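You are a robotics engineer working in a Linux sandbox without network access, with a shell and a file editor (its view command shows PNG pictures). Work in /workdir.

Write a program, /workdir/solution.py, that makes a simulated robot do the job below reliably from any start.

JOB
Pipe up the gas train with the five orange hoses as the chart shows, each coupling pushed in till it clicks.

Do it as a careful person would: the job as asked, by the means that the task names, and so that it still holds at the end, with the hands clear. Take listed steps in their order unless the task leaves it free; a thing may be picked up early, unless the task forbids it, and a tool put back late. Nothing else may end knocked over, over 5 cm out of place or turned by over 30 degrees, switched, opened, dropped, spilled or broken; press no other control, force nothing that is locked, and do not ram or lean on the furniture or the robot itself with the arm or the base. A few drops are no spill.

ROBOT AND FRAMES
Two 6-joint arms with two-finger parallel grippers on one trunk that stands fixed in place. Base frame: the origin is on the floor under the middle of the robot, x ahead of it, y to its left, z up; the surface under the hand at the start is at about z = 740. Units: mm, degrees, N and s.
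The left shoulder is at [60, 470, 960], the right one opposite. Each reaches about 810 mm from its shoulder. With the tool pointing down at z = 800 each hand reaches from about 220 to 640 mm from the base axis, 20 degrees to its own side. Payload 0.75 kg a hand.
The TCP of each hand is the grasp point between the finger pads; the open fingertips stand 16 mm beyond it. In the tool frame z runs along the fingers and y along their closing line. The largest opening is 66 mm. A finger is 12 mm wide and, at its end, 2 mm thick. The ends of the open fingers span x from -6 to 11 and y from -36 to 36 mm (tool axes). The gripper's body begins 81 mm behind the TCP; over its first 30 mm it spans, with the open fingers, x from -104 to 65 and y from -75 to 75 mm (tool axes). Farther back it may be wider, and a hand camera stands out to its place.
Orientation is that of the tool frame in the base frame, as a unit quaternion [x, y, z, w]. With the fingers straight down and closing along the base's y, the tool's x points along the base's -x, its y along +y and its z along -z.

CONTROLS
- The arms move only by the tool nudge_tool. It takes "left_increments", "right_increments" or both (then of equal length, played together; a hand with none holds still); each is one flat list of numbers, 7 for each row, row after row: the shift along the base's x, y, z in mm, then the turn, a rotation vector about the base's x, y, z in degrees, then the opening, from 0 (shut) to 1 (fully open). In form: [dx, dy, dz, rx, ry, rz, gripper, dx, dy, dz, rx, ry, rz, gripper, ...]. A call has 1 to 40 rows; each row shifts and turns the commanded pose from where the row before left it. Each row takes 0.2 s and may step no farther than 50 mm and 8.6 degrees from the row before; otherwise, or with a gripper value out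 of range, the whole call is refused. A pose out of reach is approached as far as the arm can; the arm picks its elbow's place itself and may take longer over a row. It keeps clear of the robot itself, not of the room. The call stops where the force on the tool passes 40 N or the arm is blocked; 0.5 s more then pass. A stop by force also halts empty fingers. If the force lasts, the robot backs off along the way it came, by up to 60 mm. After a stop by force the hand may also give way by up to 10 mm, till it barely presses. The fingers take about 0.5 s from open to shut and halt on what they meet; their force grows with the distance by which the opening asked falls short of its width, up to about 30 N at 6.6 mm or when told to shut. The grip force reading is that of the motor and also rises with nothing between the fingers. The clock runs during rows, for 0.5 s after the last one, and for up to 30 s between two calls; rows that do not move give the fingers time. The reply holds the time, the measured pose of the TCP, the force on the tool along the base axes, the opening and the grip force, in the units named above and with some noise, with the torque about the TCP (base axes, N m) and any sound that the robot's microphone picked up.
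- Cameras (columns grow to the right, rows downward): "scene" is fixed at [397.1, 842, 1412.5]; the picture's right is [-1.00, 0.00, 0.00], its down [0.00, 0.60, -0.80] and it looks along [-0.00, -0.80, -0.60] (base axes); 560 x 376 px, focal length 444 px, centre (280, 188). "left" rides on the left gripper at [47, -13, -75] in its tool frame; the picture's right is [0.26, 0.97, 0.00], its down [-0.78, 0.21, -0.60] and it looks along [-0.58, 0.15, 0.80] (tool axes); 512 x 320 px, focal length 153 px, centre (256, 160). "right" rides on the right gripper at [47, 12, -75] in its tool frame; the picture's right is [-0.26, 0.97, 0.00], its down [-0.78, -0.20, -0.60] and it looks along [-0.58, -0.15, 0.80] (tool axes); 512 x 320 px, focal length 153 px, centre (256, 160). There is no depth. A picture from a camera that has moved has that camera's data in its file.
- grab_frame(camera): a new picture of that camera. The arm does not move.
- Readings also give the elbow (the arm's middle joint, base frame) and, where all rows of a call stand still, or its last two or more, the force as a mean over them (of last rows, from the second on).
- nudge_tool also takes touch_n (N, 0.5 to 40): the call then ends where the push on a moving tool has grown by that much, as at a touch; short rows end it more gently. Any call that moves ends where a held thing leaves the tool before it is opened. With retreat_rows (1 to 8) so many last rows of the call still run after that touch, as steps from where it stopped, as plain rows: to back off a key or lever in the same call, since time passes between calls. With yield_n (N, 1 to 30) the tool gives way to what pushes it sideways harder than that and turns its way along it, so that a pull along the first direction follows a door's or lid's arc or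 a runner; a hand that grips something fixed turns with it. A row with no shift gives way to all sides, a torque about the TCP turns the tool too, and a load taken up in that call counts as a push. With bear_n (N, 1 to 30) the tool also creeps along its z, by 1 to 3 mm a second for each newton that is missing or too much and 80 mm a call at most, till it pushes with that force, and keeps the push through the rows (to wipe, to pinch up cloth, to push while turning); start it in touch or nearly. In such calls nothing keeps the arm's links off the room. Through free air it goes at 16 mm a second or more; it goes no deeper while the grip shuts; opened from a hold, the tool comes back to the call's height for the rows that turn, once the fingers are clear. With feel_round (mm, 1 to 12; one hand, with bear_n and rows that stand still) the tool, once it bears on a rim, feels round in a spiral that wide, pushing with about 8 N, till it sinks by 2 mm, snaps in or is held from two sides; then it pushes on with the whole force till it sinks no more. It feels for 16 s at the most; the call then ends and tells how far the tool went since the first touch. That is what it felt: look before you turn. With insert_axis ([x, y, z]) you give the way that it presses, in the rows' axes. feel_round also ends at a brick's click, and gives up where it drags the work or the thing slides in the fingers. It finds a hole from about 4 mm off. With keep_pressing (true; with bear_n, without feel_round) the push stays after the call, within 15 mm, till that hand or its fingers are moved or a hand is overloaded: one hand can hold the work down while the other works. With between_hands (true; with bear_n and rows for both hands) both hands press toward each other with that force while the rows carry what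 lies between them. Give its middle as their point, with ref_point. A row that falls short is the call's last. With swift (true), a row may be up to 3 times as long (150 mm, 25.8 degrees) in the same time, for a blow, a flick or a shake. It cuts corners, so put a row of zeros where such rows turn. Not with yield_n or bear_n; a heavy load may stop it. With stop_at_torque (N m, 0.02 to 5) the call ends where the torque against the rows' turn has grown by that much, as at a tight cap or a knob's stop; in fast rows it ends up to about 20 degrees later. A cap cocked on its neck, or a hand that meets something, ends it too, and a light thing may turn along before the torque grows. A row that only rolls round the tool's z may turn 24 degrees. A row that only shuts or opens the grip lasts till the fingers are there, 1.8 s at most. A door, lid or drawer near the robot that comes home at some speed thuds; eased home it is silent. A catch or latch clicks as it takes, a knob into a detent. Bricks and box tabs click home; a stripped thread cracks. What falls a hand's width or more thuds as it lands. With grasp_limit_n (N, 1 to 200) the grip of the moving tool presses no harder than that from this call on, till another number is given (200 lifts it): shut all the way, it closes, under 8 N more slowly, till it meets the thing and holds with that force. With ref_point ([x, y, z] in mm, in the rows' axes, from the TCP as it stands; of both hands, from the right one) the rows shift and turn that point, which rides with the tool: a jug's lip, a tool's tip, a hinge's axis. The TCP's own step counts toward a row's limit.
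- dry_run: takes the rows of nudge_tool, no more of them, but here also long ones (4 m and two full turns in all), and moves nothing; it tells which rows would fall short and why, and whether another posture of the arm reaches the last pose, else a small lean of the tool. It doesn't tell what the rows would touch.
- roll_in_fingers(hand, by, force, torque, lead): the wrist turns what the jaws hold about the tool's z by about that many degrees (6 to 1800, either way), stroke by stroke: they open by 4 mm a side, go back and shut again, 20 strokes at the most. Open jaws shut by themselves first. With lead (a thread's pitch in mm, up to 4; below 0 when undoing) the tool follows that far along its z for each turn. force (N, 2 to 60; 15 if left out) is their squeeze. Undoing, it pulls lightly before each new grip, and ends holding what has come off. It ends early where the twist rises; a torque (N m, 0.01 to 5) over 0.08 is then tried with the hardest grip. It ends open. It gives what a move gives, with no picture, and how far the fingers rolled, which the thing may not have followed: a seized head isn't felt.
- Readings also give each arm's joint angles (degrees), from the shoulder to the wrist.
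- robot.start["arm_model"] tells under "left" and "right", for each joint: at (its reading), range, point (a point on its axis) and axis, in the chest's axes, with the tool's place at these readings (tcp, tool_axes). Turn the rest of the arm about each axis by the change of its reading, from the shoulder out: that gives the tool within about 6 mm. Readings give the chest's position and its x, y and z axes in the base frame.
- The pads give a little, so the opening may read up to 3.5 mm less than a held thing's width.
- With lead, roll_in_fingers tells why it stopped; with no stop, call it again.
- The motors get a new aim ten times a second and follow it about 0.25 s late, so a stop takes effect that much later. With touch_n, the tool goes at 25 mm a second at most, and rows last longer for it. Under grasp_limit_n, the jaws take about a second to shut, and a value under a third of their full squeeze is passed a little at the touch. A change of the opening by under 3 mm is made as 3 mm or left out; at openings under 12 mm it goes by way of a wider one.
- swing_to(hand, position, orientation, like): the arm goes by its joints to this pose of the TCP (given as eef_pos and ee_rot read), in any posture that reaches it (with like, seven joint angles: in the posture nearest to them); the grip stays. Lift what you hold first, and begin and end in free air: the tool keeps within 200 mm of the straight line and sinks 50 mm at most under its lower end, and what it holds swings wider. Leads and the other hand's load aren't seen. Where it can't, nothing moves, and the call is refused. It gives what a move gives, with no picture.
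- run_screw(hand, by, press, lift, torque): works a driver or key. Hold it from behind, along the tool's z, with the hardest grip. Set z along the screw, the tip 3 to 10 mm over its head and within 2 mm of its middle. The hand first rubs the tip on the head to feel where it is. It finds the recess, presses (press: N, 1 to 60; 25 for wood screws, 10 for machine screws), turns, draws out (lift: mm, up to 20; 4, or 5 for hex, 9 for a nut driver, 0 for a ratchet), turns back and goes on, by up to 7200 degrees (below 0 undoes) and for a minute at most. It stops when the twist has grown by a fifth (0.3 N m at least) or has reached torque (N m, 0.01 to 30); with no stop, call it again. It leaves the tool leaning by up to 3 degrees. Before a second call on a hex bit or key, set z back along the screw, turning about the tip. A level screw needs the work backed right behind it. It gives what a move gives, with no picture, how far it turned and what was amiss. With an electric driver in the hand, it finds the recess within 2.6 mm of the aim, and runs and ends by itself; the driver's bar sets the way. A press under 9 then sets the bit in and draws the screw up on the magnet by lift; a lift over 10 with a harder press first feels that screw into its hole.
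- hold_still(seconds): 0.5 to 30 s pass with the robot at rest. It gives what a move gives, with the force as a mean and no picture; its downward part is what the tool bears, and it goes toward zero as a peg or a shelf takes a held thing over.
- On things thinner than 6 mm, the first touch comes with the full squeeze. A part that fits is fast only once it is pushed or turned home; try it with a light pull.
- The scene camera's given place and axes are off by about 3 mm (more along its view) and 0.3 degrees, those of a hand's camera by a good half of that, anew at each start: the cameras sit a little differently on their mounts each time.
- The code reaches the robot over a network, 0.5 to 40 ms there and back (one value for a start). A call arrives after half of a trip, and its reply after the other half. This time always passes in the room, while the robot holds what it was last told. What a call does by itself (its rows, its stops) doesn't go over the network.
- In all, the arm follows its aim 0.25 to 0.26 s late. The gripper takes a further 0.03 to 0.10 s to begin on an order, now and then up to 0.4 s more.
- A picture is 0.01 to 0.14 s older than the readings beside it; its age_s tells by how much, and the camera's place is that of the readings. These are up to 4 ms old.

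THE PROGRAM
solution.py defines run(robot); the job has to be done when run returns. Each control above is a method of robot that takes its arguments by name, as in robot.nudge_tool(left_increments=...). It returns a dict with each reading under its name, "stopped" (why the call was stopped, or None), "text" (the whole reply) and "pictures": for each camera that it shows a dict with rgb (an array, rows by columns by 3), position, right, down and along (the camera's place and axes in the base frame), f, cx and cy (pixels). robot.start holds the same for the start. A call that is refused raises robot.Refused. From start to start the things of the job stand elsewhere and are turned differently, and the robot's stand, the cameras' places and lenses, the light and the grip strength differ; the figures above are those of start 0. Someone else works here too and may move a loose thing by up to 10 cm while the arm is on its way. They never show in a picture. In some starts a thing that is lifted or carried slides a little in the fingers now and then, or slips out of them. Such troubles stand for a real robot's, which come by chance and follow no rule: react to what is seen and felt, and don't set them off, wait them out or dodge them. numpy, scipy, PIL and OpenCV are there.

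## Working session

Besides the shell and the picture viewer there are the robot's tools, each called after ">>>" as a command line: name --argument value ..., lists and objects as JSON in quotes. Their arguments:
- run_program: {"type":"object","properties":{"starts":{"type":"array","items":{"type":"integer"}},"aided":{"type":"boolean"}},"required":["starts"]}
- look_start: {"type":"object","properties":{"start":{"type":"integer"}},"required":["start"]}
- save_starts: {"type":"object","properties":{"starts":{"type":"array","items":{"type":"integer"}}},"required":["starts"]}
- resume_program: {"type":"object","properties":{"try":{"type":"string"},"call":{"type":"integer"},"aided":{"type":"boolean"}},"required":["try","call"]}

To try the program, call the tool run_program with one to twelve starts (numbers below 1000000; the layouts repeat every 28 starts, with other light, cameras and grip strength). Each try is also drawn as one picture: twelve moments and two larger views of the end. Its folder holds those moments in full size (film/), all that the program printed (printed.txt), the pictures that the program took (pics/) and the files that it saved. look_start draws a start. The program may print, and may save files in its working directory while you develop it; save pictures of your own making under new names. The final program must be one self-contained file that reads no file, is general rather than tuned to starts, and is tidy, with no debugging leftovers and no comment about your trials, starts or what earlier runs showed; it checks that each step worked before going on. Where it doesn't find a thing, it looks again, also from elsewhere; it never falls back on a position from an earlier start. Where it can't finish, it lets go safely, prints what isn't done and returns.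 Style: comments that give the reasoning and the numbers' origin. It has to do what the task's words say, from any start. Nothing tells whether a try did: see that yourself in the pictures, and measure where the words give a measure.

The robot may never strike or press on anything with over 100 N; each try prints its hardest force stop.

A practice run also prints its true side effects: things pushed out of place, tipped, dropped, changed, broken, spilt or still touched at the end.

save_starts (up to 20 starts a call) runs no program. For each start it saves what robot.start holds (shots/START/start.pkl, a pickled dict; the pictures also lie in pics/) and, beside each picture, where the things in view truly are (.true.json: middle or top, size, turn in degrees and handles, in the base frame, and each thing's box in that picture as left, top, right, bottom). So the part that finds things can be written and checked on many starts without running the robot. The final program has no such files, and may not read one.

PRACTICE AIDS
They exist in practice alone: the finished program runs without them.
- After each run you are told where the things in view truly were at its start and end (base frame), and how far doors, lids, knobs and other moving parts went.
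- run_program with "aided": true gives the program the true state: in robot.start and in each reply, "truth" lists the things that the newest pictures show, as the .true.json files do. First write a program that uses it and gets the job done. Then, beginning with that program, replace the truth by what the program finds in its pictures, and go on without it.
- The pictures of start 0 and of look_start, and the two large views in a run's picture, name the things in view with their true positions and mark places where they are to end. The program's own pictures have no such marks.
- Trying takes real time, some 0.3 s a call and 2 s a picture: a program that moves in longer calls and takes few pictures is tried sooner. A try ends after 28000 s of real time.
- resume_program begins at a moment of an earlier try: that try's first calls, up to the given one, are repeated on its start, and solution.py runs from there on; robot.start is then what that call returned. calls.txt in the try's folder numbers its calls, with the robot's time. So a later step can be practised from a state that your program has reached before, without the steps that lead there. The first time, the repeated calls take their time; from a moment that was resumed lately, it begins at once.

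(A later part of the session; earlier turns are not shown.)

```bash
cd /workdir; wc -l src/*.py dev/tap.py; cat src/a_kin.py src/b_see.py
```

```text
  136 src/a_kin.py
  366 src/b_see.py
  286 src/c_find.py
  165 src/d_arm.py
  306 src/e_plan.py
  122 src/f_job.py
  268 src/g_plug.py
  139 src/h_job.py
   62 dev/tap.py
 1850 total
"""Pipe up the gas train: five hoses, ten push-in couplings.

Units are mm, N and radians (degrees where a name or a call says so). "World" is the base frame
as pinned to the rack by the hand cameras; "read" poses are those that the motors report.
"""
from itertools import combinations
from typing import NamedTuple

import cv2
import numpy as np
from scipy.optimize import linear_sum_assignment
from scipy.spatial.transform import Rotation

UP = np.array([0., 0., 1.])
DEG = np.pi / 180
norm = np.linalg.norm


def unit(v):
    return v / np.maximum(norm(v, axis=-1, keepdims=True), 1e-9)


def turn(rotvec):
    return Rotation.from_rotvec(rotvec).as_matrix()


def turn_of(matrix):
    return Rotation.from_matrix(matrix).as_rotvec()


def heading(azimuth):
    return np.array([np.cos(azimuth), np.sin(azimuth), 0.])


def azimuth_of(v):
    return np.arctan2(v[1], v[0])


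def wrapped(angle):
    return (angle + np.pi) % (2 * np.pi) - np.pi


def level(v):
    return unit(v * [1, 1, 0])


def about(axis, angle):
    """Rotation matrices about the y (1) or z (2) axis, for any array of angles."""
    i, j = (axis + 1) % 3, (axis + 2) % 3
    m = np.zeros(np.shape(angle) + (3, 3))
    m[..., axis, axis] = 1
    m[..., i, i] = m[..., j, j] = np.cos(angle)
    m[..., j, i] = np.sin(angle)
    m[..., i, j] = -m[..., j, i]
    return m


def pointing(azimuth, pitch):
    """Tool axes with the fingers raised by pitch from straight down, toward the azimuth."""
    return about(2, azimuth) @ about(1, np.pi - pitch)


# ---------------------------------------------------------------- kinematics

# Link lengths and joint ranges (less a margin) as robot.start["arm_model"] gives them.
SHOULDER = {"left": np.array([60., 470., 960.]), "right": np.array([60., -470., 960.])}
OUTWARD = {"left": 1, "right": -1}
UPPER_ARM, CRANK, FOREARM, HAND = np.hypot(60, 300), np.arctan2(60, 300), 300., 199.8
JOINT_LOW = np.array([-170, -100, 6, -170, -100, -170]) * DEG
JOINT_HIGH = np.array([170, 66, 172, 170, 120, 170]) * DEG
JOINT_SIGN = {"left": np.array([-1, 1, 1, -1, 1, -1]), "right": np.ones(6)}
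LEVER = np.array([500., 500., 400., 130., 200., 40.])  # mm at the TCP for a radian of each joint


def chain(side, q):
    """Elbow, wrist, TCP, tool axes and the six joint axes, for joint angles of shape (..., 6)."""
    q = np.moveaxis(np.asarray(q), -1, 0)
    waist = about(2, q[0])
    elbow = SHOULDER[side] + (waist @ about(1, q[1] + CRANK))[..., 2] * UPPER_ARM
    fore = waist @ about(1, q[1] + q[2])
    wrist = elbow + fore[..., 2] * FOREARM
    rolled = fore @ about(2, q[3])
    tool = rolled @ about(1, q[4]) @ about(2, q[5])
    axes = [waist[..., 2], waist[..., 1], waist[..., 1], fore[..., 2], rolled[..., 1], tool[..., 2]]
    return elbow, wrist, wrist + tool[..., 2] * HAND, tool, axes


def forward(side, q):
    return chain(side, q)[2:4]


def jacobian(side, q, point=None):
    """Shift of a point on the tool (the TCP if none) and the tool's turn, for each joint."""
    elbow, wrist, tcp, _, axes = chain(side, q)
    pivots = np.array([SHOULDER[side], SHOULDER[side], elbow, wrist, wrist, wrist])
    axes = np.array(axes)
    return np.c_[np.cross(axes, (tcp if point is None else point) - pivots), axes].T


def inverse(side, tcp, tool):
    """All joint solutions within range, elbow up: the wrist may be flipped either way."""
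    reach = tcp - tool[:, 2] * HAND - SHOULDER[side]
    span = norm(reach)
    if not 120 < span < UPPER_ARM + FOREARM - 6:
        return []
    waist, lean = np.arctan2(reach[1], reach[0]), np.arctan2(np.hypot(*reach[:2]), reach[2])
    upper = lean - np.arccos((UPPER_ARM**2 + span**2 - FOREARM**2) / (2 * UPPER_ARM * span))
    fore = lean + np.arccos((FOREARM**2 + span**2 - UPPER_ARM**2) / (2 * FOREARM * span))
    m = (about(2, waist) @ about(1, fore)).T @ tool
    found = [np.array([waist, upper - CRANK, fore - upper + CRANK, np.arctan2(s * m[1, 2], s * m[0, 2]),
                       s * np.arccos(np.clip(m[2, 2], -1, 1)), np.arctan2(s * m[2, 1], -s * m[2, 0])])
             for s in (1, -1)]
    return [q for q in found if (q > JOINT_LOW).all() and (q < JOINT_HIGH).all()]


def follow(side, q, goal, tool, stiffness=8., point=np.zeros(3)):
    """Joint angles near q that bring a point of the tool to the goal, with these tool axes.
    Damped, so that a straight wrist does not spin for a small turn; the position counts most."""
    start, weight = q, np.array([1, 1, 1, 60, 60, 60.])
    for _ in range(4):
        tcp, axes = forward(side, q)
        miss = np.r_[goal - tcp - axes @ point, turn_of(tool @ axes.T)] * weight
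        jac = jacobian(side, q, tcp + axes @ point) * weight[:, None]
        step = np.linalg.solve(jac.T @ jac + stiffness**2 * np.eye(6), jac.T @ miss + stiffness**2 * (start - q))
        q = np.clip(q + step, JOINT_LOW, JOINT_HIGH)
    return q


def line(side, q, goal, tool=None, point=np.zeros(3)):
    """A joint path from q on which a point of the tool goes straight to the goal."""
    tcp, axes = forward(side, q)
    start, spin = tcp + axes @ point, np.zeros(3) if tool is None else turn_of(tool @ axes.T)
    count, path = int(max(norm(goal - start) / 15, norm(spin) / (5 * DEG))) + 1, [q]
    for share in np.arange(1, count + 1) / count:
        path.append(follow(side, path[-1], start + share * (goal - start), turn(share * spin) @ axes, point=point))
    return np.array(path[1:])


# ---------------------------------------------------------------- the things of the job

# The rack, measured in the pictures. Its frame: y along the row of vessels, x away from the
# robot, origin on the floor under its middle.
TABLE, SOCKET_TOP, PITCH = 740., 866., 115.
HEAD_HALF, HEAD_BEVEL = np.array([16., 37., 9.1]), 2.5
RING_RADIUS, RING_HEIGHT, BORE_RADIUS = 9.35, 10., 3.5
VESSELS = ["NITROGEN", "WASHER", "TRAP", "DRYER", "BUBBLER", "FLASK"]  # from +y to -y
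# Hue, its tolerance and the least saturation of each vessel's head; the first is black.
HEAD_COLOURS = [None, (49, 10, .55), (358, 11, .45), (218, 16, .5), (275, 22, .35), (138, 28, .35)]
HEADS = np.array([[0, (2.5 - k) * PITCH, SOCKET_TOP - RING_HEIGHT - HEAD_HALF[2]] for k in range(6)])
PORTS = {f"{VESSELS[k]} {name}": np.array([0, HEADS[k, 1] + offset, SOCKET_TOP])
         for k, pairs in enumerate([[("OUT", 0)]] + [[("IN", 22), ("OUT", -22)]] * 3
                                   + [[("IN", 0)], [("IN", 22), ("OUT", -22)]])
         for name, offset in pairs}

# A coupling. Its frame: origin in the middle of the white hex nut, z toward the stem's tip.
NUT_HALF, NUT_CORNER, NUT_FLAT, NUT_BEVEL = 11.1, 8.05, 7., .8
STEM_RADIUS, TIP = 3.3, 23.8
SLEEVE_LENGTH, SLEEVE_RADII, HOSE_RADIUS, HOSE_LENGTH = 11., (4.7, 3.9), 3.5, 320.
SPAN = HOSE_LENGTH + 2 * (SLEEVE_LENGTH + NUT_HALF)  # from nut to nut of a straight hose


# ---------------------------------------------------------------- pictures

def ramp(x, width):
    """A soft step from 0 to 1 around x = 0."""
    return np.clip(x / width + .5, 0, 1).astype(np.float32)


class View:
    """A picture with its camera's place (eye) and axes (right, down, along as columns)."""

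    def __init__(self, picture):
        self.image = picture["rgb"].astype(np.float32)
        self.size = np.array(self.image.shape[1::-1])
        self.focal, self.centre = picture["f"], np.array([picture["cx"], picture["cy"]])
        self.eye = np.array(picture["position"], float)
        self.axes = Rotation.from_matrix(np.c_[picture["right"], picture["down"], picture["along"]]).as_matrix()
        self.clear = np.ones(self.size[::-1], np.float32)  # where no finger is in the way
        smooth = cv2.GaussianBlur(self.image, (0, 0), .7) / 255
        hue, self.saturation, self.value = cv2.split(cv2.cvtColor(smooth, cv2.COLOR_RGB2HSV))
        self.red, self.pale = smooth[..., 0].copy(), smooth.min(2)
        self.orange = ramp(11 - abs(hue - 19), 3) * ramp(self.saturation - .45, .12) * (self.value > .08)
        self.heads = [ramp(.45 - self.value, .1) * ramp(.35 - self.saturation, .1)]
        for centre, spread, least in HEAD_COLOURS[1:]:
            self.heads.append(ramp(spread - abs((hue - centre + 180) % 360 - 180), 4)
                              * ramp(self.saturation - least, .12) * (self.value > .06))

    def depth(self, points):
        return (points - self.eye) @ self.axes[:, 2]

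    def project(self, points):
        local = (points - self.eye) @ self.axes
        return local[..., :2] / np.maximum(local[..., 2:], 1) * self.focal + self.centre

    def sees(self, points, border=3):
        pixels = self.project(points)
        return ((self.depth(points) > 15) & (pixels > border).all(-1) & (pixels < self.size - border).all(-1)
                & (sample(self.clear, pixels) > .5))

    def ray(self, pixels):
        flat = (np.asarray(pixels) - self.centre) / self.focal
        return unit(np.concatenate([flat, np.ones_like(flat[..., :1])], -1) @ self.axes.T)


def sample(image, pixels):
    """Image values at pixels of any shape (..., 2); zero outside the picture."""
    flat = (pixels.reshape(-1, 2) - .5).astype(np.float32)
    count = len(flat)
    flat = np.resize(flat, (count // 1024 + 1, 1024, 2))
    values = cv2.remap(image, flat, None, cv2.INTER_LINEAR)
    return values.reshape((-1,) + image.shape[2:])[:count].reshape(pixels.shape[:-1] + image.shape[2:])


class Outline:
    """Points on a model's visible edges, each with its tangent, outward direction and kind."""

    def __init__(self):
        self.parts = []

    def add(self, points, tangent, outward, kind, shown=True):
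        points = np.atleast_2d(points)
        columns = [np.broadcast_to(c, (len(points), 3)) for c in (points, tangent, outward)]
        table = np.column_stack(columns + [np.full(len(points), kind)])
        self.parts.append(table[np.broadcast_to(shown, len(points))])

    def arrays(self):
        table = np.vstack(self.parts)
        return table[:, :3], table[:, 3:6], table[:, 6:9], table[:, 9].astype(int)


def fit_edges(views, model, origin, axes, pivot, prior, schedule, x=np.zeros(6)):
    """Shift and turn (about pivot) a model till its outline lies on the pictures' edges.

    Each outline point weighs all edges within reach of it, the nearer and stronger the more; the
    schedule narrows reach and tolerance (pixels) step by step. prior is the covariance of the six
    numbers sought. Returns them, their information matrix and each kind's share of found edges.
    """
    hold = np.linalg.inv(prior)
    for reach, tolerance in schedule:
        spin = turn(x[3:])
        at, frame = pivot + x[:3] + spin @ (origin - pivot), spin @ axes
        rows = [edge_candidates(view, model, at, frame, pivot + x[:3], reach, tolerance > 2) for view in views]
        jac, offsets, strength, kinds = [np.concatenate(column) for column in zip(*rows)]
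        step = np.zeros(6)
        for _ in range(6):
            weight = strength * np.exp(-.5 * ((offsets - (jac @ step)[:, None]) / tolerance)**2)
            total = weight.sum(1)
            target = (weight * offsets).sum(1) / (total + 1e-9)
            trust = total / (total + .15) / (3 * tolerance**2)  # neighbouring points err alike
            information = jac.T @ (jac * trust[:, None])
            step = np.linalg.solve(information + hold, jac.T @ (trust * target) - hold @ x)
        x = x + step
    return x, information, kinds, np.minimum(total, 1)


def edge_candidates(view, model, origin, axes, pivot, reach, coarse):
    """For each outline point: how it moves across its edge with the model, and the places and
    strengths of the picture's edges on the line across."""
    points, tangents, outward, kinds = model.outline((view.eye - origin) @ axes, coarse)
    points = origin + points @ axes.T
    shown = view.sees(points)
    points, tangents, outward, kinds = points[shown], tangents[shown] @ axes.T, outward[shown] @ axes.T, kinds[shown]
    pixels = view.project(points)
    along = unit(view.project(points + .1 * tangents) - pixels)
    across = along[:, ::-1] * [-1, 1]
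    across *= np.sign(((view.project(points + .1 * outward) - pixels) * across).sum(1))[:, None]
    offsets = np.arange(-reach - 2, reach + 2.1, .5)
    line = pixels[:, None] + offsets[:, None] * across[:, None]
    colour = sum(sample(view.image, line + s * along[:, None]) for s in (-.8, 0, .8)) / 3
    change = colour[:, 5:-3] - colour[:, 3:-5]
    contrast = norm(change, axis=2) / (colour[:, 4:-4].mean(2) + 25)
    before, after = np.roll(contrast, 1, 1), np.roll(contrast, -1, 1)
    peak = (contrast >= before) & (contrast > after)
    peak[:, [0, -1]] = False
    places = offsets[4:-4] + peak * .25 * (after - before) / np.maximum(2 * contrast - before - after, 1e-6)
    strength = peak * model.likely(view, kinds, line, change.sum(2)) * contrast**2 / (contrast**2 + model.FAINT**2)
    normal = across @ view.axes[:, :2].T - np.outer((across * (pixels - view.centre)).sum(1) / view.focal, view.axes[:, 2])
    normal *= (view.focal / view.depth(points))[:, None]
    return np.c_[normal, np.cross(points - pivot, normal)], places, strength, kinds


class RackModel:
    """The heads' outlines (kinds 0 to 5, by head) and the socket rings."""
    RING_FOOT, BORE, RING = 10, 20, 21  # a ring's foot lies on head number kind - RING_FOOT
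    FAINT = .12  # an edge with this change of colour per pixel counts half

    def __init__(self, plugged=()):
        self.plugged = plugged

    def outline(self, eye, coarse):
        edges, inner = Outline(), HEAD_HALF - HEAD_BEVEL
        for k, centre in enumerate(HEADS):
            seen_from = eye - centre
            for axis, count in enumerate((5, 14, 4)):
                i, j = (axis + 1) % 3, (axis + 2) % 3
                for si, sj in ((1, 1), (1, -1), (-1, 1), (-1, -1)):
                    if (seen_from[i] * si > HEAD_HALF[i]) == (seen_from[j] * sj > HEAD_HALF[j]):
                        continue  # an edge is on the outline where just one of its faces shows
                    p = np.zeros((count, 3))
                    p[:, axis] = np.linspace(-1, 1, count) * (HEAD_HALF[axis] - 3.5)
                    p[:, i], p[:, j] = si * inner[i], sj * inner[j]
                    out = unit(np.cross(np.eye(3)[axis], p - seen_from))
                    out *= np.sign(out[:, i] * si + out[:, j] * sj)[:, None]
                    edges.add(centre + p + out * HEAD_BEVEL, np.eye(3)[axis], out, k)
        angles = np.arange(16) * np.pi / 8
        radial = np.c_[np.cos(angles), np.sin(angles), 0 * angles]
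        tangent = np.cross(UP, radial)
        for name, centre in ({} if coarse else PORTS).items():
            seen_from = eye - centre
            toward = level(seen_from)
            front, free = radial @ toward, name not in self.plugged
            edges.add(centre + radial * BORE_RADIUS, tangent, radial, self.BORE, free and seen_from[2] > .2 * norm(seen_from))
            edges.add(centre + radial * RING_RADIUS - UP * RING_HEIGHT, tangent, radial,
                      self.RING_FOOT + VESSELS.index(name.split()[0]), (front > .2) & (seen_from[2] > 0))
            edges.add(centre + radial * (RING_RADIUS - .3) - UP * .3, tangent, radial, self.RING,
                      (front < -.1) & (free and seen_from[2] > 0))
            sine = min(RING_RADIUS / norm(seen_from[:2]), 1)
            for s in (1, -1):
                out = s * np.cross(UP, toward) * np.sqrt(1 - sine**2) + toward * sine
                edges.add(centre + out * RING_RADIUS - np.outer([.25, .45, .65, .85], UP) * RING_HEIGHT, UP, out, self.RING)
        arrays = edges.arrays()
        shown = ~self.hidden(eye, arrays[0])
        return [a[shown] for a in arrays]

    @staticmethod
    def hidden(eye, points):
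        """Which points have a head or a ring between them and the eye."""
        sight = eye - points
        sight[abs(sight) < 1e-6] = 1e-6
        near, far = [(HEADS[:, None] + s * (HEAD_HALF - 1) - points) / sight for s in (-1, 1)]
        enter, leave = np.minimum(near, far).max(2), np.maximum(near, far).min(2)
        by_head = ((leave > enter) & (enter > 0) & (enter < 1)).any(0)
        off = points[:, :2] - np.array(list(PORTS.values()))[:, None, :2]
        length = (sight[:, :2]**2).sum(1)
        nearest = -(off * sight[:, :2]).sum(2) / length
        half = np.sqrt(np.maximum((RING_RADIUS + .7)**2 - ((off + nearest[..., None] * sight[:, :2])**2).sum(2), 0) / length)
        low, high = np.sort([(z - points[:, 2]) / sight[:, 2] for z in (SOCKET_TOP - RING_HEIGHT, SOCKET_TOP + .7)], 0)
        enter, leave = np.maximum(nearest - half, low), np.minimum(nearest + half, high)
        return by_head | ((leave > enter) & (enter > 0) & (norm(off, axis=2) > RING_RADIUS + 1)).any(0)

    def likely(self, view, kinds, line, brightening):
        """A head's edge has its colour on one side only; black, and a bore, are the darker side."""
        colour = np.zeros(line.shape[:2])
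        for k, mask in enumerate(view.heads):
            rows = (kinds == k) | (kinds == self.RING_FOOT + k)
            colour[rows] = sample(mask, line[rows])
        inside, outside, kinds = colour[:, :-8], colour[:, 8:], kinds[:, None]
        return np.select([kinds == 0, kinds < self.RING_FOOT, kinds == self.RING_FOOT, kinds < self.BORE, kinds == self.BORE],
                         [inside * (brightening > 0), inside * (1 - outside), outside * (brightening < 0),
                          outside * (1 - inside), brightening > 0], 1.)


def head_points():
    """Points on the top and front of each head, shape (6, n, 3)."""
    top = [[x, y, HEAD_HALF[2]] for x in (-12, 12) for y in (-32, -16, 0, 16, 32)]
    front = [[-HEAD_HALF[0], y, 0] for y in (-32, 0, 32)]
    return HEADS[:, None] + np.array(top + front)


def find_rack(views):
    """The rack's origin and axes that put the most heads on their colours.

    The chart's labels have the same colours but not the heads' spacing. The masks are widened by
    the 12 mm or so that an uncalibrated hand camera errs by.
    """
    step, best = 4., (-1,)
    xs, ys = np.arange(300, 801, step), np.arange(-750, 751, step)
    grid = np.stack(np.broadcast_arrays(xs[:, None], ys, SOCKET_TOP - RING_HEIGHT - 3), -1)
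    maps = np.zeros((5,) + grid.shape[:2], np.float32)
    for view in views:
        pixels, shown = view.project(grid), view.sees(grid)
        for k in range(5):
            mask = sample(view.heads[k + 1], pixels) * shown
            inside = cv2.blur(mask, (17, 9))
            maps[k] += cv2.GaussianBlur(np.clip(inside - 1.3 * cv2.blur(mask, (41, 33)), 0, .4), (0, 0), 2) / .4
    for yaw in np.arange(-30, 31, 1.5) * DEG:
        total = 0
        for k in range(5):
            dx, dy = about(2, yaw)[:2, 1] * HEADS[k + 1, 1] / step
            total = total + np.sqrt(cv2.warpAffine(maps[k], np.array([[1, 0, -dy], [0, 1, -dx]]), maps[k].shape[::-1]))
        i, j = np.unravel_index(total.argmax(), total.shape)
        best = max(best, (total[i, j], xs[i], ys[j], yaw))
    return np.array([best[1], best[2], 0.]), about(2, best[3])


def rough_turn(view, origin, axes):
    """The turn of the rack about the camera, up to 9 degrees a way, that best puts the coloured
    heads on their colours and the gaps between them off these."""
    heads = origin + head_points()[1:] @ axes.T
    around = origin + (HEADS[1:, None] + [[0, 52, 0], [0, -52, 0], [32, 0, 14], [-30, 0, -12]]) @ axes.T
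    masks = [cv2.GaussianBlur(mask, (0, 0), 2) for mask in view.heads[1:]]
    best = np.zeros(3)
    for span, step in ((9, 1.5), (1, .5)):
        ticks = np.arange(-span, span + .1, step) * DEG
        turns = best + np.stack(np.meshgrid(ticks, ticks, ticks), -1).reshape(-1, 3)
        spins, score = turn(turns).transpose(0, 2, 1), -(norm(turns, axis=1) / (15 * DEG))**2
        for mask, on, off in zip(masks, heads, around):
            for points, weight in ((on, 1), (off, -.5)):
                score += weight * sample(mask, view.project(view.eye + (points - view.eye) @ spins)).mean(1)
        best = turns[score.argmax()]
    return best


# ---------------------------------------------------------------- calibration

# One finger's hull in tool axes, y counted outward from its pad; measured from its silhouettes.
FINGER = np.array([[-6, .5, 16], [9.5, .5, 16], [9.5, 3, 16], [16, 22, -27], [20, 37, -36], [22, 38, -50],
                   [24, 36, -68], [15, 5, -68], [-20, 7, -60]])


class Calibration:
    """A Kalman filter for where the rack stands and how each arm truly sits.

    The motors' readings miss the hand by degrees, but nearly all of that is a fixed offset on each
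    joint, and the rest the camera's seat. Every picture of the rack refines these.
    State: the rack's shift and turn (6), then for each arm its joint offsets (6) and its camera's
    shift and turn in tool axes (6).
    """
    FIRST = {"left": 6, "right": 18}
    SCATTER = np.diag([.4] * 3 + [.12 * DEG] * 3)**2  # what changes from posture to posture

    def __init__(self, start):
        self.mounts = {}
        for side in self.FIRST:
            view = View(start["pictures"][side])
            tool = Rotation.from_quat(start[side + "_ee_rot"]).as_matrix()
            self.mounts[side] = (view.eye - start[side + "_eef_pos"]) @ tool, tool.T @ view.axes
        self.begin(np.zeros(3), np.eye(3))

    def begin(self, origin, axes):
        self.guess, self.state = (origin, axes), np.zeros(30)
        arm = [*np.array([.7, .5, .5, 2.5, 2.5, 2.5]) * DEG, 1.5, 1.5, 1.5, *[.2 * DEG] * 3]
        self.cov = np.diag([30, 30, .01, 1e-4, 1e-4, 4 * DEG] + arm + arm)**2

    def rack(self):
        return self.guess[0] + self.state[:3], about(2, self.state[5]) @ self.guess[1]

    def offsets(self, side):
        return self.state[self.FIRST[side]:][:6]

    def mount(self, side):
        """The camera's place and axes in tool axes."""
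        seat = self.state[self.FIRST[side] + 6:][:6]
        return self.mounts[side][0] + seat[:3], turn(seat[3:]) @ self.mounts[side][1]

    def adopt(self, view, side, q, width):
        """Note which hand took a fresh picture, at which read joint angles, and what its fingers hide."""
        tool = view.axes @ self.mounts[side][1].T
        view.side, view.q = side, follow(side, q, view.eye - tool @ self.mounts[side][0], tool, 2.)
        view.eye, view.axes = self.mount(side)
        hidden = np.zeros(view.size[::-1], np.uint8)
        for s in (1, -1):
            corners = view.project((FINGER + [0, width / 2, 0]) * [1, s, 1])
            cv2.fillConvexPoly(hidden, cv2.convexHull(corners.round().astype(np.int32)), 1)
        view.clear = 1 - hidden.astype(np.float32)
        self.place(view)

    def place(self, view):
        """Put the view's camera where the filter expects it."""
        tcp, tool = forward(view.side, view.q + self.offsets(view.side))
        eye, axes = self.mount(view.side)
        view.eye, view.axes = tcp + tool @ eye, tool @ axes

    def tool_pose(self, view):
        eye, axes = self.mount(view.side)
        tool = view.axes @ axes.T
        return view.eye - tool @ eye, tool

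    def effect(self, view):
        """How the state moves the rack as this camera sees it: shift and turn about the eye."""
        first, q = self.FIRST[view.side], view.q + self.offsets(view.side)
        effect = np.zeros((6, 30))
        effect[:, :6] = np.eye(6)
        effect[:3, 5] = np.cross(UP, view.eye - self.rack()[0])
        effect[:, first:first + 6] = -jacobian(view.side, q, view.eye)
        effect[:, first + 6:first + 12] = -np.kron(np.eye(2), forward(view.side, q)[1])
        return effect

    def update(self, view, plugged=()):
        """Fit the rack in a view, learn from it and correct the view's pose. False if not seen."""
        self.place(view)
        effect, (origin, axes) = self.effect(view), self.rack()
        expected = effect @ self.cov @ effect.T + self.SCATTER
        schedule, first = [(4, 1.5), (3, .8), (2, .5)], np.zeros(6)
        if np.trace(expected[3:, 3:]) > (1.2 * DEG)**2 or np.trace(expected[:3, :3]) > 6**2:
            first[3:] = rough_turn(view, origin, axes)
            schedule = [(14, 7), (10, 4), (8, 3)] + schedule
        else:
            schedule = [(6, 2.5)] + schedule
        x, information, kinds, found = fit_edges([view], RackModel(plugged), origin, axes, view.eye,
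                                                 expected, schedule, first)
        hold, heads = np.linalg.inv(expected), found[kinds < 6]
        view.fit = heads.mean() if len(heads) else 0, len(heads), found.sum(), x @ hold @ x #D
        if len(heads) < 8 or heads.mean() < .36 or found.sum() < 20 or x @ hold @ x > 40:
            return False
        gain = self.cov @ effect.T @ hold
        self.state = self.state + gain @ x
        self.cov = self.cov - gain @ (expected - np.linalg.inv(hold + information)) @ gain.T
        seen_at, seen_axes = view.eye + x[:3] + turn(x[3:]) @ (origin - view.eye), turn(x[3:]) @ axes
        origin, axes = self.rack()
        view.eye, view.axes = origin + axes @ (seen_axes.T @ (view.eye - seen_at)), axes @ seen_axes.T @ view.axes
        return True
```

```bash
cd /workdir; cat src/c_find.py src/d_arm.py
```

```text
# ---------------------------------------------------------------- finding couplings

class CouplingModel:
    """The edges of nut, stem and sleeve. The nut has flats toward its y axis."""
    PLAIN, SLEEVE, BEVEL, REAR = range(4)
    FAINT = .08  # in the hand's shadow the nut is nearly as grey as the table

    def outline(self, eye, coarse):
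        edges, toward = Outline(), level(eye)
        side, distance = np.cross(UP, toward), norm(eye[:2])
        shade = 6.5 * eye[2] / max(distance, 1)  # how much of stem or sleeve the nut hides
        for s in (1, -1):
            out = s * side + toward * 4 / distance
            along = np.linspace(1.5, TIP - NUT_HALF - 2.5, 6)
            edges.add(out * STEM_RADIUS + np.outer(NUT_HALF + along, UP), UP, out, self.PLAIN, along > -shade)
            along = np.linspace(.12, .88, 5) * SLEEVE_LENGTH
            radii = np.interp(along, [0, SLEEVE_LENGTH], SLEEVE_RADII)
            edges.add(np.outer(radii, out) - np.outer(NUT_HALF + along, UP), UP, out, self.SLEEVE, along > shade)
        angles = np.linspace(-.6, .6, 5)
        rim = np.outer(np.cos(angles), toward) * np.sign(TIP - eye[2]) + np.outer(np.sin(angles), side)
        edges.add(rim * (STEM_RADIUS - .7) + UP * TIP, np.cross(UP, rim), UP, self.PLAIN)
        corners = np.array([heading(k * 60 * DEG) for k in range(6)]) * NUT_CORNER
        middles = (corners + np.roll(corners, -1, 0)) / 2
        facing = ((eye - middles) * middles).sum(1) > .06 * norm(eye) * NUT_FLAT
        for k in range(6):
            inner = facing[k] and facing[k - 1]
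            edges.add(corners[k] + np.outer(np.linspace(-.8, .8, 5) * NUT_HALF, UP), UP, unit(corners[k]),
                      self.PLAIN, (facing[k] or facing[k - 1]) and not (inner and coarse))
            flat = unit(corners[(k + 1) % 6] - corners[k])
            points = middles[k] + np.outer([-2.3, 0, 2.3], flat)
            free = abs(points @ side) > SLEEVE_RADII[0] + .5
            edges.add(points + UP * NUT_HALF, flat, UP, self.PLAIN, facing[k] | free & (eye[2] > NUT_HALF))
            edges.add(points - UP * (NUT_HALF - NUT_BEVEL), flat, -UP, self.BEVEL, facing[k] and not coarse)
            edges.add(points * (1 - NUT_BEVEL / NUT_FLAT) - UP * NUT_HALF, flat, -UP, self.REAR,
                      free & ~facing[k] if eye[2] < -NUT_HALF else facing[k])
        return edges.arrays()

    def likely(self, view, kinds, line, brightening):
        """The nut's rear bevel catches the light. Taking one of its edges for the other would
        misjudge the nut's length, and so its distance, by 2 per cent."""
        orange = sample(view.orange, line)
        inside, outside, kinds = orange[:, :-8], orange[:, 8:], kinds[:, None]
        return np.select([kinds == self.SLEEVE, kinds == self.BEVEL, kinds == self.REAR],
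                         [inside * (1 - outside), brightening > 0, brightening < 0], 1 - inside)


class Coupling:
    """A coupling's place: the nut's centre, and its frame, whose z is the way the stem points."""

    def __init__(self, centre, axis, flat=UP):
        across = unit(np.cross(flat + [1e-3, 2e-3, 0], axis))
        self.centre, self.frame = centre, np.c_[across, np.cross(axis, across), axis]
        self.score, self.trouble = 0., 0.  # how surely it is seen, and how awkwardly it lies

    @property
    def tip(self):
        return self.centre + self.axis * TIP

    @property
    def axis(self):
        return self.frame[:, 2]

    @property
    def lying(self):
        return self.centre[2] < TABLE + 22 and abs(self.axis[2]) < .35

    def moved(self, origin, axes):
        """The same coupling, given in a frame that has this origin and these axes."""
        return Coupling(origin + axes @ self.centre, axes @ self.axis, axes @ self.frame[:, 1])

    def within(self, origin, axes):
        return self.moved(-origin @ axes, axes.T)

    def fit(self, views, shift, spin, reach=4, axes=np.eye(3)):
        """A copy refined by the edges in the views; its score is the share of edges found. shift and
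        spin (degrees) are the doubts in its place and turn: one number, or one for each of the axes."""
        prior = np.zeros((6, 6))
        prior[:3, :3] = axes * np.square(shift) @ axes.T
        prior[3:, 3:] = axes * np.square(spin) @ axes.T * DEG**2 + np.outer(self.axis, self.axis) * (6 * DEG)**2
        schedule = [step for step in [(9, 4.5), (6, 2.5), (4, 1.5), (3, .8), (2, .5), (2, .5)] if step[0] <= reach]
        x, _, kinds, found = fit_edges(views, CouplingModel(), self.centre, self.frame, self.centre, prior, schedule)
        found = found[kinds != CouplingModel.BEVEL]  # it shows only from close by
        fitted = Coupling(self.centre + x[:3], *(turn(x[3:]) @ self.frame).T[:0:-1])
        fitted.score = found.mean() if len(found) else 0.
        return fitted

    def fit_any_roll(self, *how):
        """The same where it is not known which way the nut's flats face."""
        return surest(Coupling(self.centre, self.axis, turn(self.axis * roll * DEG) @ self.frame[:, 1]).fit(*how)
                      for roll in (0, 15, 30, 45))

    def laid(self):
        """Flat on the table, if it seems nearly so: the table tells better than a picture."""
        if abs(self.centre[2] - TABLE - NUT_FLAT) > 4 or abs(self.axis[2]) > .2:
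            return self
        return Coupling(self.centre * [1, 1, 0] + UP * (TABLE + NUT_FLAT), level(self.axis))


def surest(couplings):
    return max(couplings, key=lambda c: c.score, default=None)


# Probes around the place where the hose enters the nut: mm toward the tip, and across.
PROBES = np.array([[-3, 0], [-8, 0], [-14, 0], [-21, 0],  # hose
                   [4, 3], [4, -3], [11, 3], [11, -3], [18, 3], [18, -3],  # nut
                   [4, 13], [4, -13], [16, 13], [16, -13], [28, 7], [28, -7], [-7, 10], [-7, -10]], np.float32)


def end_score(view, pixels, along, across):
    """How much the picture looks like a hose ending in a nut, from 0 to 1. along and across are
    the pixel steps of a millimetre. The hose's own red tells how bright white is just there."""
    probes = pixels[..., None, :] + PROBES[:, :1] * along[..., None, :] + PROBES[:, 1:] * across[..., None, :]
    orange, pale = sample(view.orange, probes), sample(view.pale, probes)
    white = sample(view.red, probes[..., :4, :]).mean(-1) + .02
    nut, around = pale[..., 4:10].mean(-1) / white, pale[..., 10:] / white[..., None]
    contrast = ramp(abs(nut[..., None] - around) - .14, .2).mean(-1)
    return (orange[..., :4].mean(-1)**2 * (1 - orange[..., 4:10].mean(-1))**3 * (1 - orange[..., 10:].mean(-1))**2
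            * ramp(nut - .68, .55) * (.2 + .8 * contrast))


def coupling_score(views, centres, axes):
    """The views' joint support for couplings at these places; near views that see them side-on count most."""
    support, weights = 0, .3
    for view in views:
        rears, sight = centres - axes * NUT_HALF, unit(centres - view.eye)
        pixels, normal = view.project(rears), np.cross(axes, sight)
        along, across = view.project(rears + axes) - pixels, view.project(rears + unit(normal)) - pixels
        weight = (view.sees(centres) & view.sees(rears - axes * 12)) * np.minimum(2 * norm(along, axis=-1), 1) * norm(normal, axis=-1)
        support, weights = support + weight * end_score(view, pixels, along, across), weights + weight
    return support / weights


def hose_ends(view):
    """Pixels and picture directions of all that looks like a hose's end."""
    solid = (view.orange > .5).astype(np.uint8)
    rim = cv2.morphologyEx(solid, cv2.MORPH_GRADIENT, np.ones((2, 2), np.uint8)) > 0
    bright = cv2.dilate(view.pale, np.ones((5, 5), np.uint8)) > .5 * cv2.dilate(view.red * solid, np.ones((3, 3), np.uint8))
    pixels = np.argwhere(rim & bright & (view.clear > 0))[:, ::-1].astype(np.float32)
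    # The hose's width gives the scale; its direction is sought.
    radius = cv2.dilate(cv2.distanceTransform(solid, cv2.DIST_L2, 3), np.ones((9, 9), np.uint8))
    scale = np.maximum(sample(radius, pixels) - .3, 1.1)[:, None, None] / SLEEVE_RADII[1]
    ways = np.array([heading(a)[:2] for a in np.arange(24) * 15 * DEG], np.float32)
    scores = np.max([end_score(view, pixels[:, None], ways * scale * size, ways[:, ::-1] * [-1, 1] * scale)
                     for size in (.6, 1.)], 0) if len(pixels) else np.zeros((0, 1))
    ends = []
    for k in np.argsort(-scores.max(1)):
        if scores[k].max() < .3 or len(ends) == 24:
            break
        way = ways[scores[k].argmax()]
        if all(norm(pixels[k] - p) > 12 * scale[k].item() or way @ w < 0 for p, w in ends):
            ends.append((pixels[k], way))
    return ends


def find_couplings(views, allowed):
    """Couplings in the region where allowed(points) holds, best first.

    A hose end in one picture leaves a distance and a slant open. Either it lies on the table, or
    the other views settle them; the edges decide between the two.
    """
    guesses, slants = [], np.linspace(-48, 48, 9)[:, None] * DEG
    for view in views:
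        for pixel, way in hose_ends(view):
            ray = view.ray(pixel)
            sideways = unit(view.ray(pixel + way) - ray)
            rears = view.eye + np.outer(np.arange(70, 1500, 4), ray)
            rears = rears[allowed(rears) & (rears[:, 2] > TABLE + 12)]
            slanted = np.cos(slants) * sideways + np.sin(slants) * ray
            slanted = slanted[slanted[:, 2] < .2]  # a loose end does not point up
            options = [((rears[:, None] + slanted * NUT_HALF).reshape(-1, 3), np.tile(slanted, (len(rears), 1)), False)]
            if ray[2] < -.2:
                rears = view.eye + np.outer((TABLE + NUT_FLAT + np.array([0, 4, 8, 12]) - view.eye[2]) / ray[2], ray)
                rears, flat = rears[allowed(rears)], unit(sideways - ray * sideways[2] / ray[2])
                options.append((rears + flat * NUT_HALF, np.tile(flat, (len(rears), 1)), True))
            for centres, axes, lying in options:
                if len(centres):
                    scores = coupling_score(views, centres, axes) - lying * .006 * (centres[:, 2] - TABLE - NUT_FLAT)
                    guesses.append((scores.max(), lying, Coupling(centres[scores.argmax()], axes[scores.argmax()])))
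    found, tried = [], []
    for score, lying, c in sorted(guesses, key=lambda guess: -guess[0]):
        if score > .25 and not any(lying == other and norm(c.centre - at) < 6 for at, other in tried):
            tried.append((c.centre, lying))
            c = c.fit(views, (3, 3, 1.5), (4, 4, 12)) if lying else c.fit_any_roll(views, 3, 12)
            c.score = np.sqrt(coupling_score(views, c.centre, c.axis)) * ramp(c.score - .4, .5) * (1 if lying else .75)
            found.append(c)

    def echoes(c, other):
        """Whether c is the other again, or is in the air just where some picture shows the other."""
        sights = [unit(other.centre - view.eye) for view in views if not c.lying]
        return min(norm(np.cross(c.centre - other.centre, sights), axis=1) if sights else [np.inf]) < 7 or norm(c.centre - other.centre) < 13

    kept = []
    for c in sorted(found, key=lambda c: -c.score):
        if c.score > .2 and not any(echoes(c, other) for other in kept):
            kept.append(c)
    return kept


def awkwardness(coupling, couplings, views):
    """A cost for a doubtful coupling, and for a hose or nut where the fingers would come down."""
    across = unit(np.cross(coupling.axis, UP))
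    fingers = coupling.centre - UP * 2 + [a * coupling.axis + b * across for a in (-12, -4, 4) for b in (-17, -12, 12, 17)]
    shown = np.array([view.sees(fingers) for view in views])
    orange = (shown * [sample(view.orange, view.project(fingers)) for view in views]).sum(0) / (shown.sum(0) + .5)
    crowded = any(norm(fingers - c.centre, axis=1).min() < 13 for c in couplings if c is not coupling and c.lying)
    return 4 * orange.max() + 3 * crowded + 4 * (not coupling.lying) + 6 * max(.7 - coupling.score, 0)


def standing(views, top):
    """How high a nut stands over the socket at top, or None if the views show none there."""
    c = surest(Coupling(top + UP * (NUT_HALF + gap), -UP, heading(0)).fit_any_roll(views, (.7, .7, 2), 2) for gap in (0, 4, 8))
    sleeve = c.centre + np.outer(NUT_HALF + np.array([4, 7, 10]), UP)
    orange = np.max([sample(view.orange, view.project(sleeve)).mean() for view in views])
    print("   standing %.2f orange %.2f gap %.1f" % (c.score, orange, c.centre[2] - NUT_HALF - top[2])) #D
    return c.centre[2] - NUT_HALF - top[2] if c.score > .3 and orange > .4 else None


def refind(coupling, view, radius):
    """The coupling as a near view shows it, within radius of where it was thought to be, or None.
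    One view says little about distance, so that stays near the old estimate, or the table's."""
    normal = UP if coupling.lying else unit(coupling.centre - view.eye)
    side = unit(np.cross(normal, coupling.axis))
    ticks = np.arange(-radius, radius + .1, 2.)
    u, v, angle = [g.reshape(-1, 1) for g in np.meshgrid(ticks, ticks, np.arange(-30, 31, 10) * DEG)]
    centres, axes = coupling.centre + u * side + v * np.cross(side, normal), turn(angle * normal) @ coupling.axis
    scores = coupling_score([view], centres, axes) * np.exp(-(u**2 + v**2) / (2 * radius)**2 - angle**2 / 2)[:, 0]
    best = scores.argmax()
    tries, doubts = [], np.c_[side, np.cross(normal, side), normal]
    for c, spin, handicap in ((coupling, 3, 0), (Coupling(centres[best], axes[best], coupling.frame[:, 1]), 8, .06)):
        c = c.laid().fit_any_roll([view], (2.5, 2.5, 1), (2, 2, spin), 6, doubts)
        support = coupling_score([view], c.centre, c.axis)
        c.score = (c.score + .5 * support - handicap) * (support > .08)
        tries.append(c)
    best = surest(tries)
    print("   refind %.2f" % scores.max(), [round(c.score, 2) for c in tries], best.centre - coupling.centre, best.axis, coupling.axis) #D
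    return best if best.score > .5 else None


def hose_gaps(view):
    """Each pixel's distance from a hose. Far off, a hose is two pixels wide and loses its colour,
    but it is still more orange than what lies around it."""
    light = np.log(cv2.GaussianBlur(view.image, (0, 0), .6) + 15)
    warmth = np.clip((light[..., :2] - light[..., 1:]) * [1.5, 1.2] * 60 + 128, 0, 255)
    around = np.dstack([cv2.medianBlur(warmth[..., k].astype(np.uint8), 15) for k in range(2)])
    thin = ((warmth - around).min(2) > 6.5) & (view.value > .15)
    return cv2.distanceTransform((~thin & (view.orange < .3)).astype(np.uint8), cv2.DIST_L2, 3)


def trace(views, start, way):
    """Follow a hose in the views from a nut's rear face to its other coupling.

    A beam search lays smooth curves of the hose's length, 10 mm at a time, and keeps those that run
    on orange in most views. Returns the curve, the coupling and how well the views bear them out.
    """
    step, beam = 10., 500
    gaps = [hose_gaps(view) for view in views]
    bends = np.array([[0., 0.]] + [heading(k * 2 * np.pi / count)[:2] * size
                                   for size, count in ((.12, 6), (.27, 10), (.5, 12)) for k in range(count)])

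    def misfit(points):
        """0 on the hose and 1 well off it, over the views; what a view can't see counts half."""
        return np.mean([np.where(view.sees(points), np.minimum(
            sample(gap, view.project(points)) * view.depth(points) / view.focal / 5, 1), .5)
            for view, gap in zip(views, gaps)], 0)

    curves, ways, costs, best = np.array([[start, start + way * step]]), np.array([way]), np.zeros(1), (np.inf,)
    for count in range(2, int((HOSE_LENGTH + 60) / step)):
        side = unit(np.cross(ways, [.36, .48, .8]))
        onward = unit(ways[:, None] + bends[:, :1] * side[:, None] + bends[:, 1:] * np.cross(ways, side)[:, None])
        points = curves[:, -1:] + step * onward
        total = costs[:, None] + misfit(points) + .9 * (bends**2).sum(1) + np.maximum(TABLE + 2 - points[..., 2], 0) / 3
        points, onward, total = points.reshape(-1, 3), onward.reshape(-1, 3), total.ravel()
        order = np.argsort(total)[:beam * 8]
        cells = np.c_[points[order] / 4, onward[order] * 4].round()  # alike curves would crowd out the rest
        order = order[np.sort(np.unique(cells, axis=0, return_index=True)[1])[:beam]]
        curves = np.concatenate([curves[order // len(bends)], points[order, None]], 1)
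        ways, costs = onward[order], total[order]
        for past in (-3, 0, 3) if count * step > HOSE_LENGTH else ():
            centres = curves[:, -1] + ways * (NUT_HALF + past)
            support = coupling_score(views, centres, ways)
            merit = costs / count - .4 * support
            k = merit.argmin()
            best = min(best, (merit[k], curves[k], Coupling(centres[k], ways[k])), key=lambda b: b[0])
    return best[1], best[2].fit(views, 3, 8), 1 - misfit(best[1]).mean()


# ---------------------------------------------------------------- arm control

# The joints' servo stiffness in N m per radian, from pressing on a fixed thing.
STIFFNESS = np.array([100., 150., 160., 25., 60., 10.])
# How far an aim has to lead a joint: against the load (per N m), and against friction, which
# has a fixed part and one that grows with the load. Fitted to the readings of free moves.
SAG = np.array([0, .145, .15, 1., .5, 0]) * DEG
FRICTION = np.array([.2, .05, 0, .17, .15, .25]) * DEG
LOAD_FRICTION = np.array([0, .09, .11, 0, 0, 0]) * DEG
OPENING = 66.
STRAIGHT = 8 * DEG  # with the wrist straighter than this, the robot may lose track of rows


def loads(side, q):
    """The torque of the arm's weight on each joint in N m, taking the links as four point masses."""
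    elbow, wrist, _, tool, axes = chain(side, q)
    pivots = np.array([SHOULDER[side], SHOULDER[side], elbow, wrist, wrist, wrist])
    masses = [(.8, (SHOULDER[side] + elbow) / 2, 2), (.7, (elbow + wrist) / 2, 3), (.3, wrist, 4),
              (.75, wrist + tool[:, 2] * 80, 6)]
    return sum(9.8e-3 * kg * (np.cross(UP, at - pivots) * axes).sum(1) * (np.arange(6) < joints)
               for kg, at, joints in masses)


class Arm:
    """One arm, steered in joint space. q is in true angles; read and aim are in the motors' angles."""

    def __init__(self, robot, side, calibration):
        self.robot, self.side, self.calibration, self.grip = robot, side, calibration, 1.
        self.learnt = {1: np.zeros(6), -1: np.zeros(6)}  # further lead needed, by the way a joint moves
        self.heard, self.descending = "", np.zeros(6)
        self.take(robot.start)
        self.aim = self.read.copy()

    @property
    def q(self):
        return self.read + self.calibration.offsets(self.side)

    @property
    def clicked(self):
        return "snap" in self.heard or "click" in self.heard

    def pose(self):
        return forward(self.side, self.q)

    def at(self, point):
        """Where a point given in tool axes is."""
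        tcp, tool = self.pose()
        return tcp + tool @ point

    def take(self, reply):
        """Keep a reply's readings. The pose is read more finely than the joint angles."""
        side, self.stopped = self.side, reply.get("stopped")
        q = np.array(reply[side + "_joint angles"])[[0, 1, 3, 4, 5, 6]] * DEG * JOINT_SIGN[side]
        tool = Rotation.from_quat(reply[side + "_ee_rot"]).as_matrix()
        self.read = follow(side, q, np.array(reply[side + "_eef_pos"]), tool, 30.)
        self.width, self.squeeze = reply[side + "_grip_width"], reply[side + "_finger_force"]
        self.force = np.array(reply.get(side + "_mean force", reply[side + "_ft_force"]))
        self.heard += " ".join(row for row in reply.get("text", "").splitlines() if row.startswith("heard"))

    def swing(self, aim):
        """Go to an aim by the robot's own joint move. This also makes the commanded pose known exactly."""
        tcp, tool = forward(self.side, aim)
        like = np.insert(aim * JOINT_SIGN[self.side] / DEG, 2, 0)
        self.take(self.robot.swing_to(hand=self.side, position=tcp.tolist(), like=like.tolist(),
                                      orientation=Rotation.from_matrix(tool).as_quat().tolist()))
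        self.aim = self.read.copy() if self.stopped else aim
        return not self.stopped

    def send(self, aims, grip=None, rest=1, pace=35., lag=30., **options):
        """Play joint aims as rows of at most pace mm, then rest. False if the call was stopped, or
        if the hand ends more than lag mm off: rows that the arm cannot follow end a call silently."""
        self.grip = self.grip if grip is None else grip
        corners = np.array([self.aim, *aims])
        dense = np.vstack([corners[:1]] + [np.linspace(a, b, 3 + int(abs(b - a).max() / DEG))[1:]
                                           for a, b in zip(corners, corners[1:])])
        tcp, tool = forward(self.side, dense)
        effort = np.max([norm(np.diff(tcp, axis=0), axis=1) / pace, abs(np.diff(dense, axis=0)).max(1) / (9 * DEG),
                         norm(turn_of(tool[1:] @ tool[:-1].transpose(0, 2, 1)), axis=1) / (7 * DEG)], 0)
        effort = np.r_[0, np.cumsum(effort + 1e-6)]
        marks = np.r_[np.linspace(0, effort[-1], int(effort[-1]) + 2), [effort[-1]] * rest]
        steps = np.stack([np.interp(marks, effort, joint) for joint in dense.T], 1)
        tcp, tool = forward(self.side, steps)
        rows = np.c_[np.diff(tcp, axis=0), turn_of(tool[1:] @ tool[:-1].transpose(0, 2, 1)) / DEG,
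                     np.full(len(steps) - 1, self.grip)]
        for first in range(0, len(rows), 40):
            part = rows[first:first + 40]
            reply = self.robot.nudge_tool(**{self.side + "_increments": part.ravel().tolist()}, **options)
            self.take(reply)
            self.aim = steps[first + len(part)]
            if self.stopped or "now the measured" in reply["text"]:
                print("STOP", self.side, self.stopped, [r for r in reply["text"].splitlines() if "stop" in r]) #D
                self.aim = self.read.copy()  # the robot has set its commanded pose to the measured one
                return False
            (due, due_tool), (at, at_tool) = forward(self.side, self.aim - self.lead(self.read, 0)), forward(self.side, self.read)
            if norm(due - at) + 100 * norm(turn_of(due_tool @ at_tool.T)) > lag:
                print("STOP lost", self.side, due - at, self.aim / DEG, self.read / DEG) #D
                self.swing(self.read + self.lead(self.read, 0))
                return False
        return True

    def fingers(self, grip):
        """Open or shut, and give the fingers time."""
        return self.send([self.aim], grip, rest=3)

    def lead(self, read, way):
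        """How far the aims must be ahead for joints that move in these ways (1, -1, or 0 at rest)."""
        torque = loads(self.side, read)
        return (-SAG * torque + way * (FRICTION + LOAD_FRICTION * abs(torque))
                + (1 + way) / 2 * self.learnt[1] + (1 - way) / 2 * self.learnt[-1])

    def go(self, path, learn=.6, **options):
        """Follow a joint path, leading each joint by its lag, and learn the lags from the result."""
        kept, way, last, turned = self.aim - self.read, np.zeros(6), self.read, self.read
        aims = []
        for q in path - self.calibration.offsets(self.side):
            now = np.where(abs(q - last) * LEVER > .15, np.sign(q - last), 0)
            turned = np.where((now != 0) & (now != way), last, turned)
            way, last = np.where(now != 0, now, way), np.where(now != 0, q, last)
            aims.append(last + np.where(way != 0, self.lead(last, way), kept))
        while aims:
            bend = np.array([self.aim, *aims])[:, 4]
            straight = (np.minimum(bend[1:], bend[:-1]) < STRAIGHT) & (np.maximum(bend[1:], bend[:-1]) > -STRAIGHT)
            count = min(np.argmax(np.r_[straight != straight[0], True]), 5 if straight[0] else len(aims))
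            if not (self.swing(aims[count - 1]) if straight[0] else self.send(aims[:count], **options)):
                return False
            aims = aims[count:]
        if straight[0] and not self.send([self.aim], **options):
            return False
        moved = (self.read - turned) * way * LEVER > .25
        for s, learnt in self.learnt.items():
            learnt += learn * (way == s) * np.where(moved, last - self.read, s * .15 * DEG)
            np.clip(learnt, -.8 * DEG, .8 * DEG, out=learnt)
        return True

    def move(self, goal, tool=None, point=np.zeros(3), within=None, **options):
        """Take a point of the tool straight to the goal; with within, correct till it is that near."""
        tool = self.pose()[1] if tool is None else tool
        for _ in range(4 if within else 1):
            if not self.go(line(self.side, self.q, goal, tool, point), **options):
                return False
            if within and norm(self.at(point) - goal) < within:
                break
        return True

    def poise(self, goal, tool, point):
        """Bring a point to the goal from above, each joint arriving the way it turns in a descent.
        Friction then holds them all back alike, so that this repeats well and lower() goes straight."""
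        for _ in range(3):
            q, above = [follow(self.side, self.q, goal + UP * rise, tool, 3., point) for rise in (0, 4)]
            back = np.sign(above - q + .02 * DEG) * .25 * DEG  # the waist stands still, so it may go either way
            if not self.go(np.array([above + back, q]), learn=.9, pace=8.):
                return False
            if norm((self.at(point) - goal)[:2]) < .5:
                break
        self.descending = self.aim - self.read
        return True

    def lower(self, goal, tool, point, push=0., **options):
        """After poise(): aim a point at the goal, and so far past it that the soft joints push down."""
        q = follow(self.side, self.q, goal, tool, 3., point)
        torque = jacobian(self.side, q, goal)[2] * -push / 1000
        aim = q - self.calibration.offsets(self.side) + self.descending + torque / STIFFNESS
        return self.send([aim], **{"pace": 4., "rest": 2, "lag": np.inf, **options})
```

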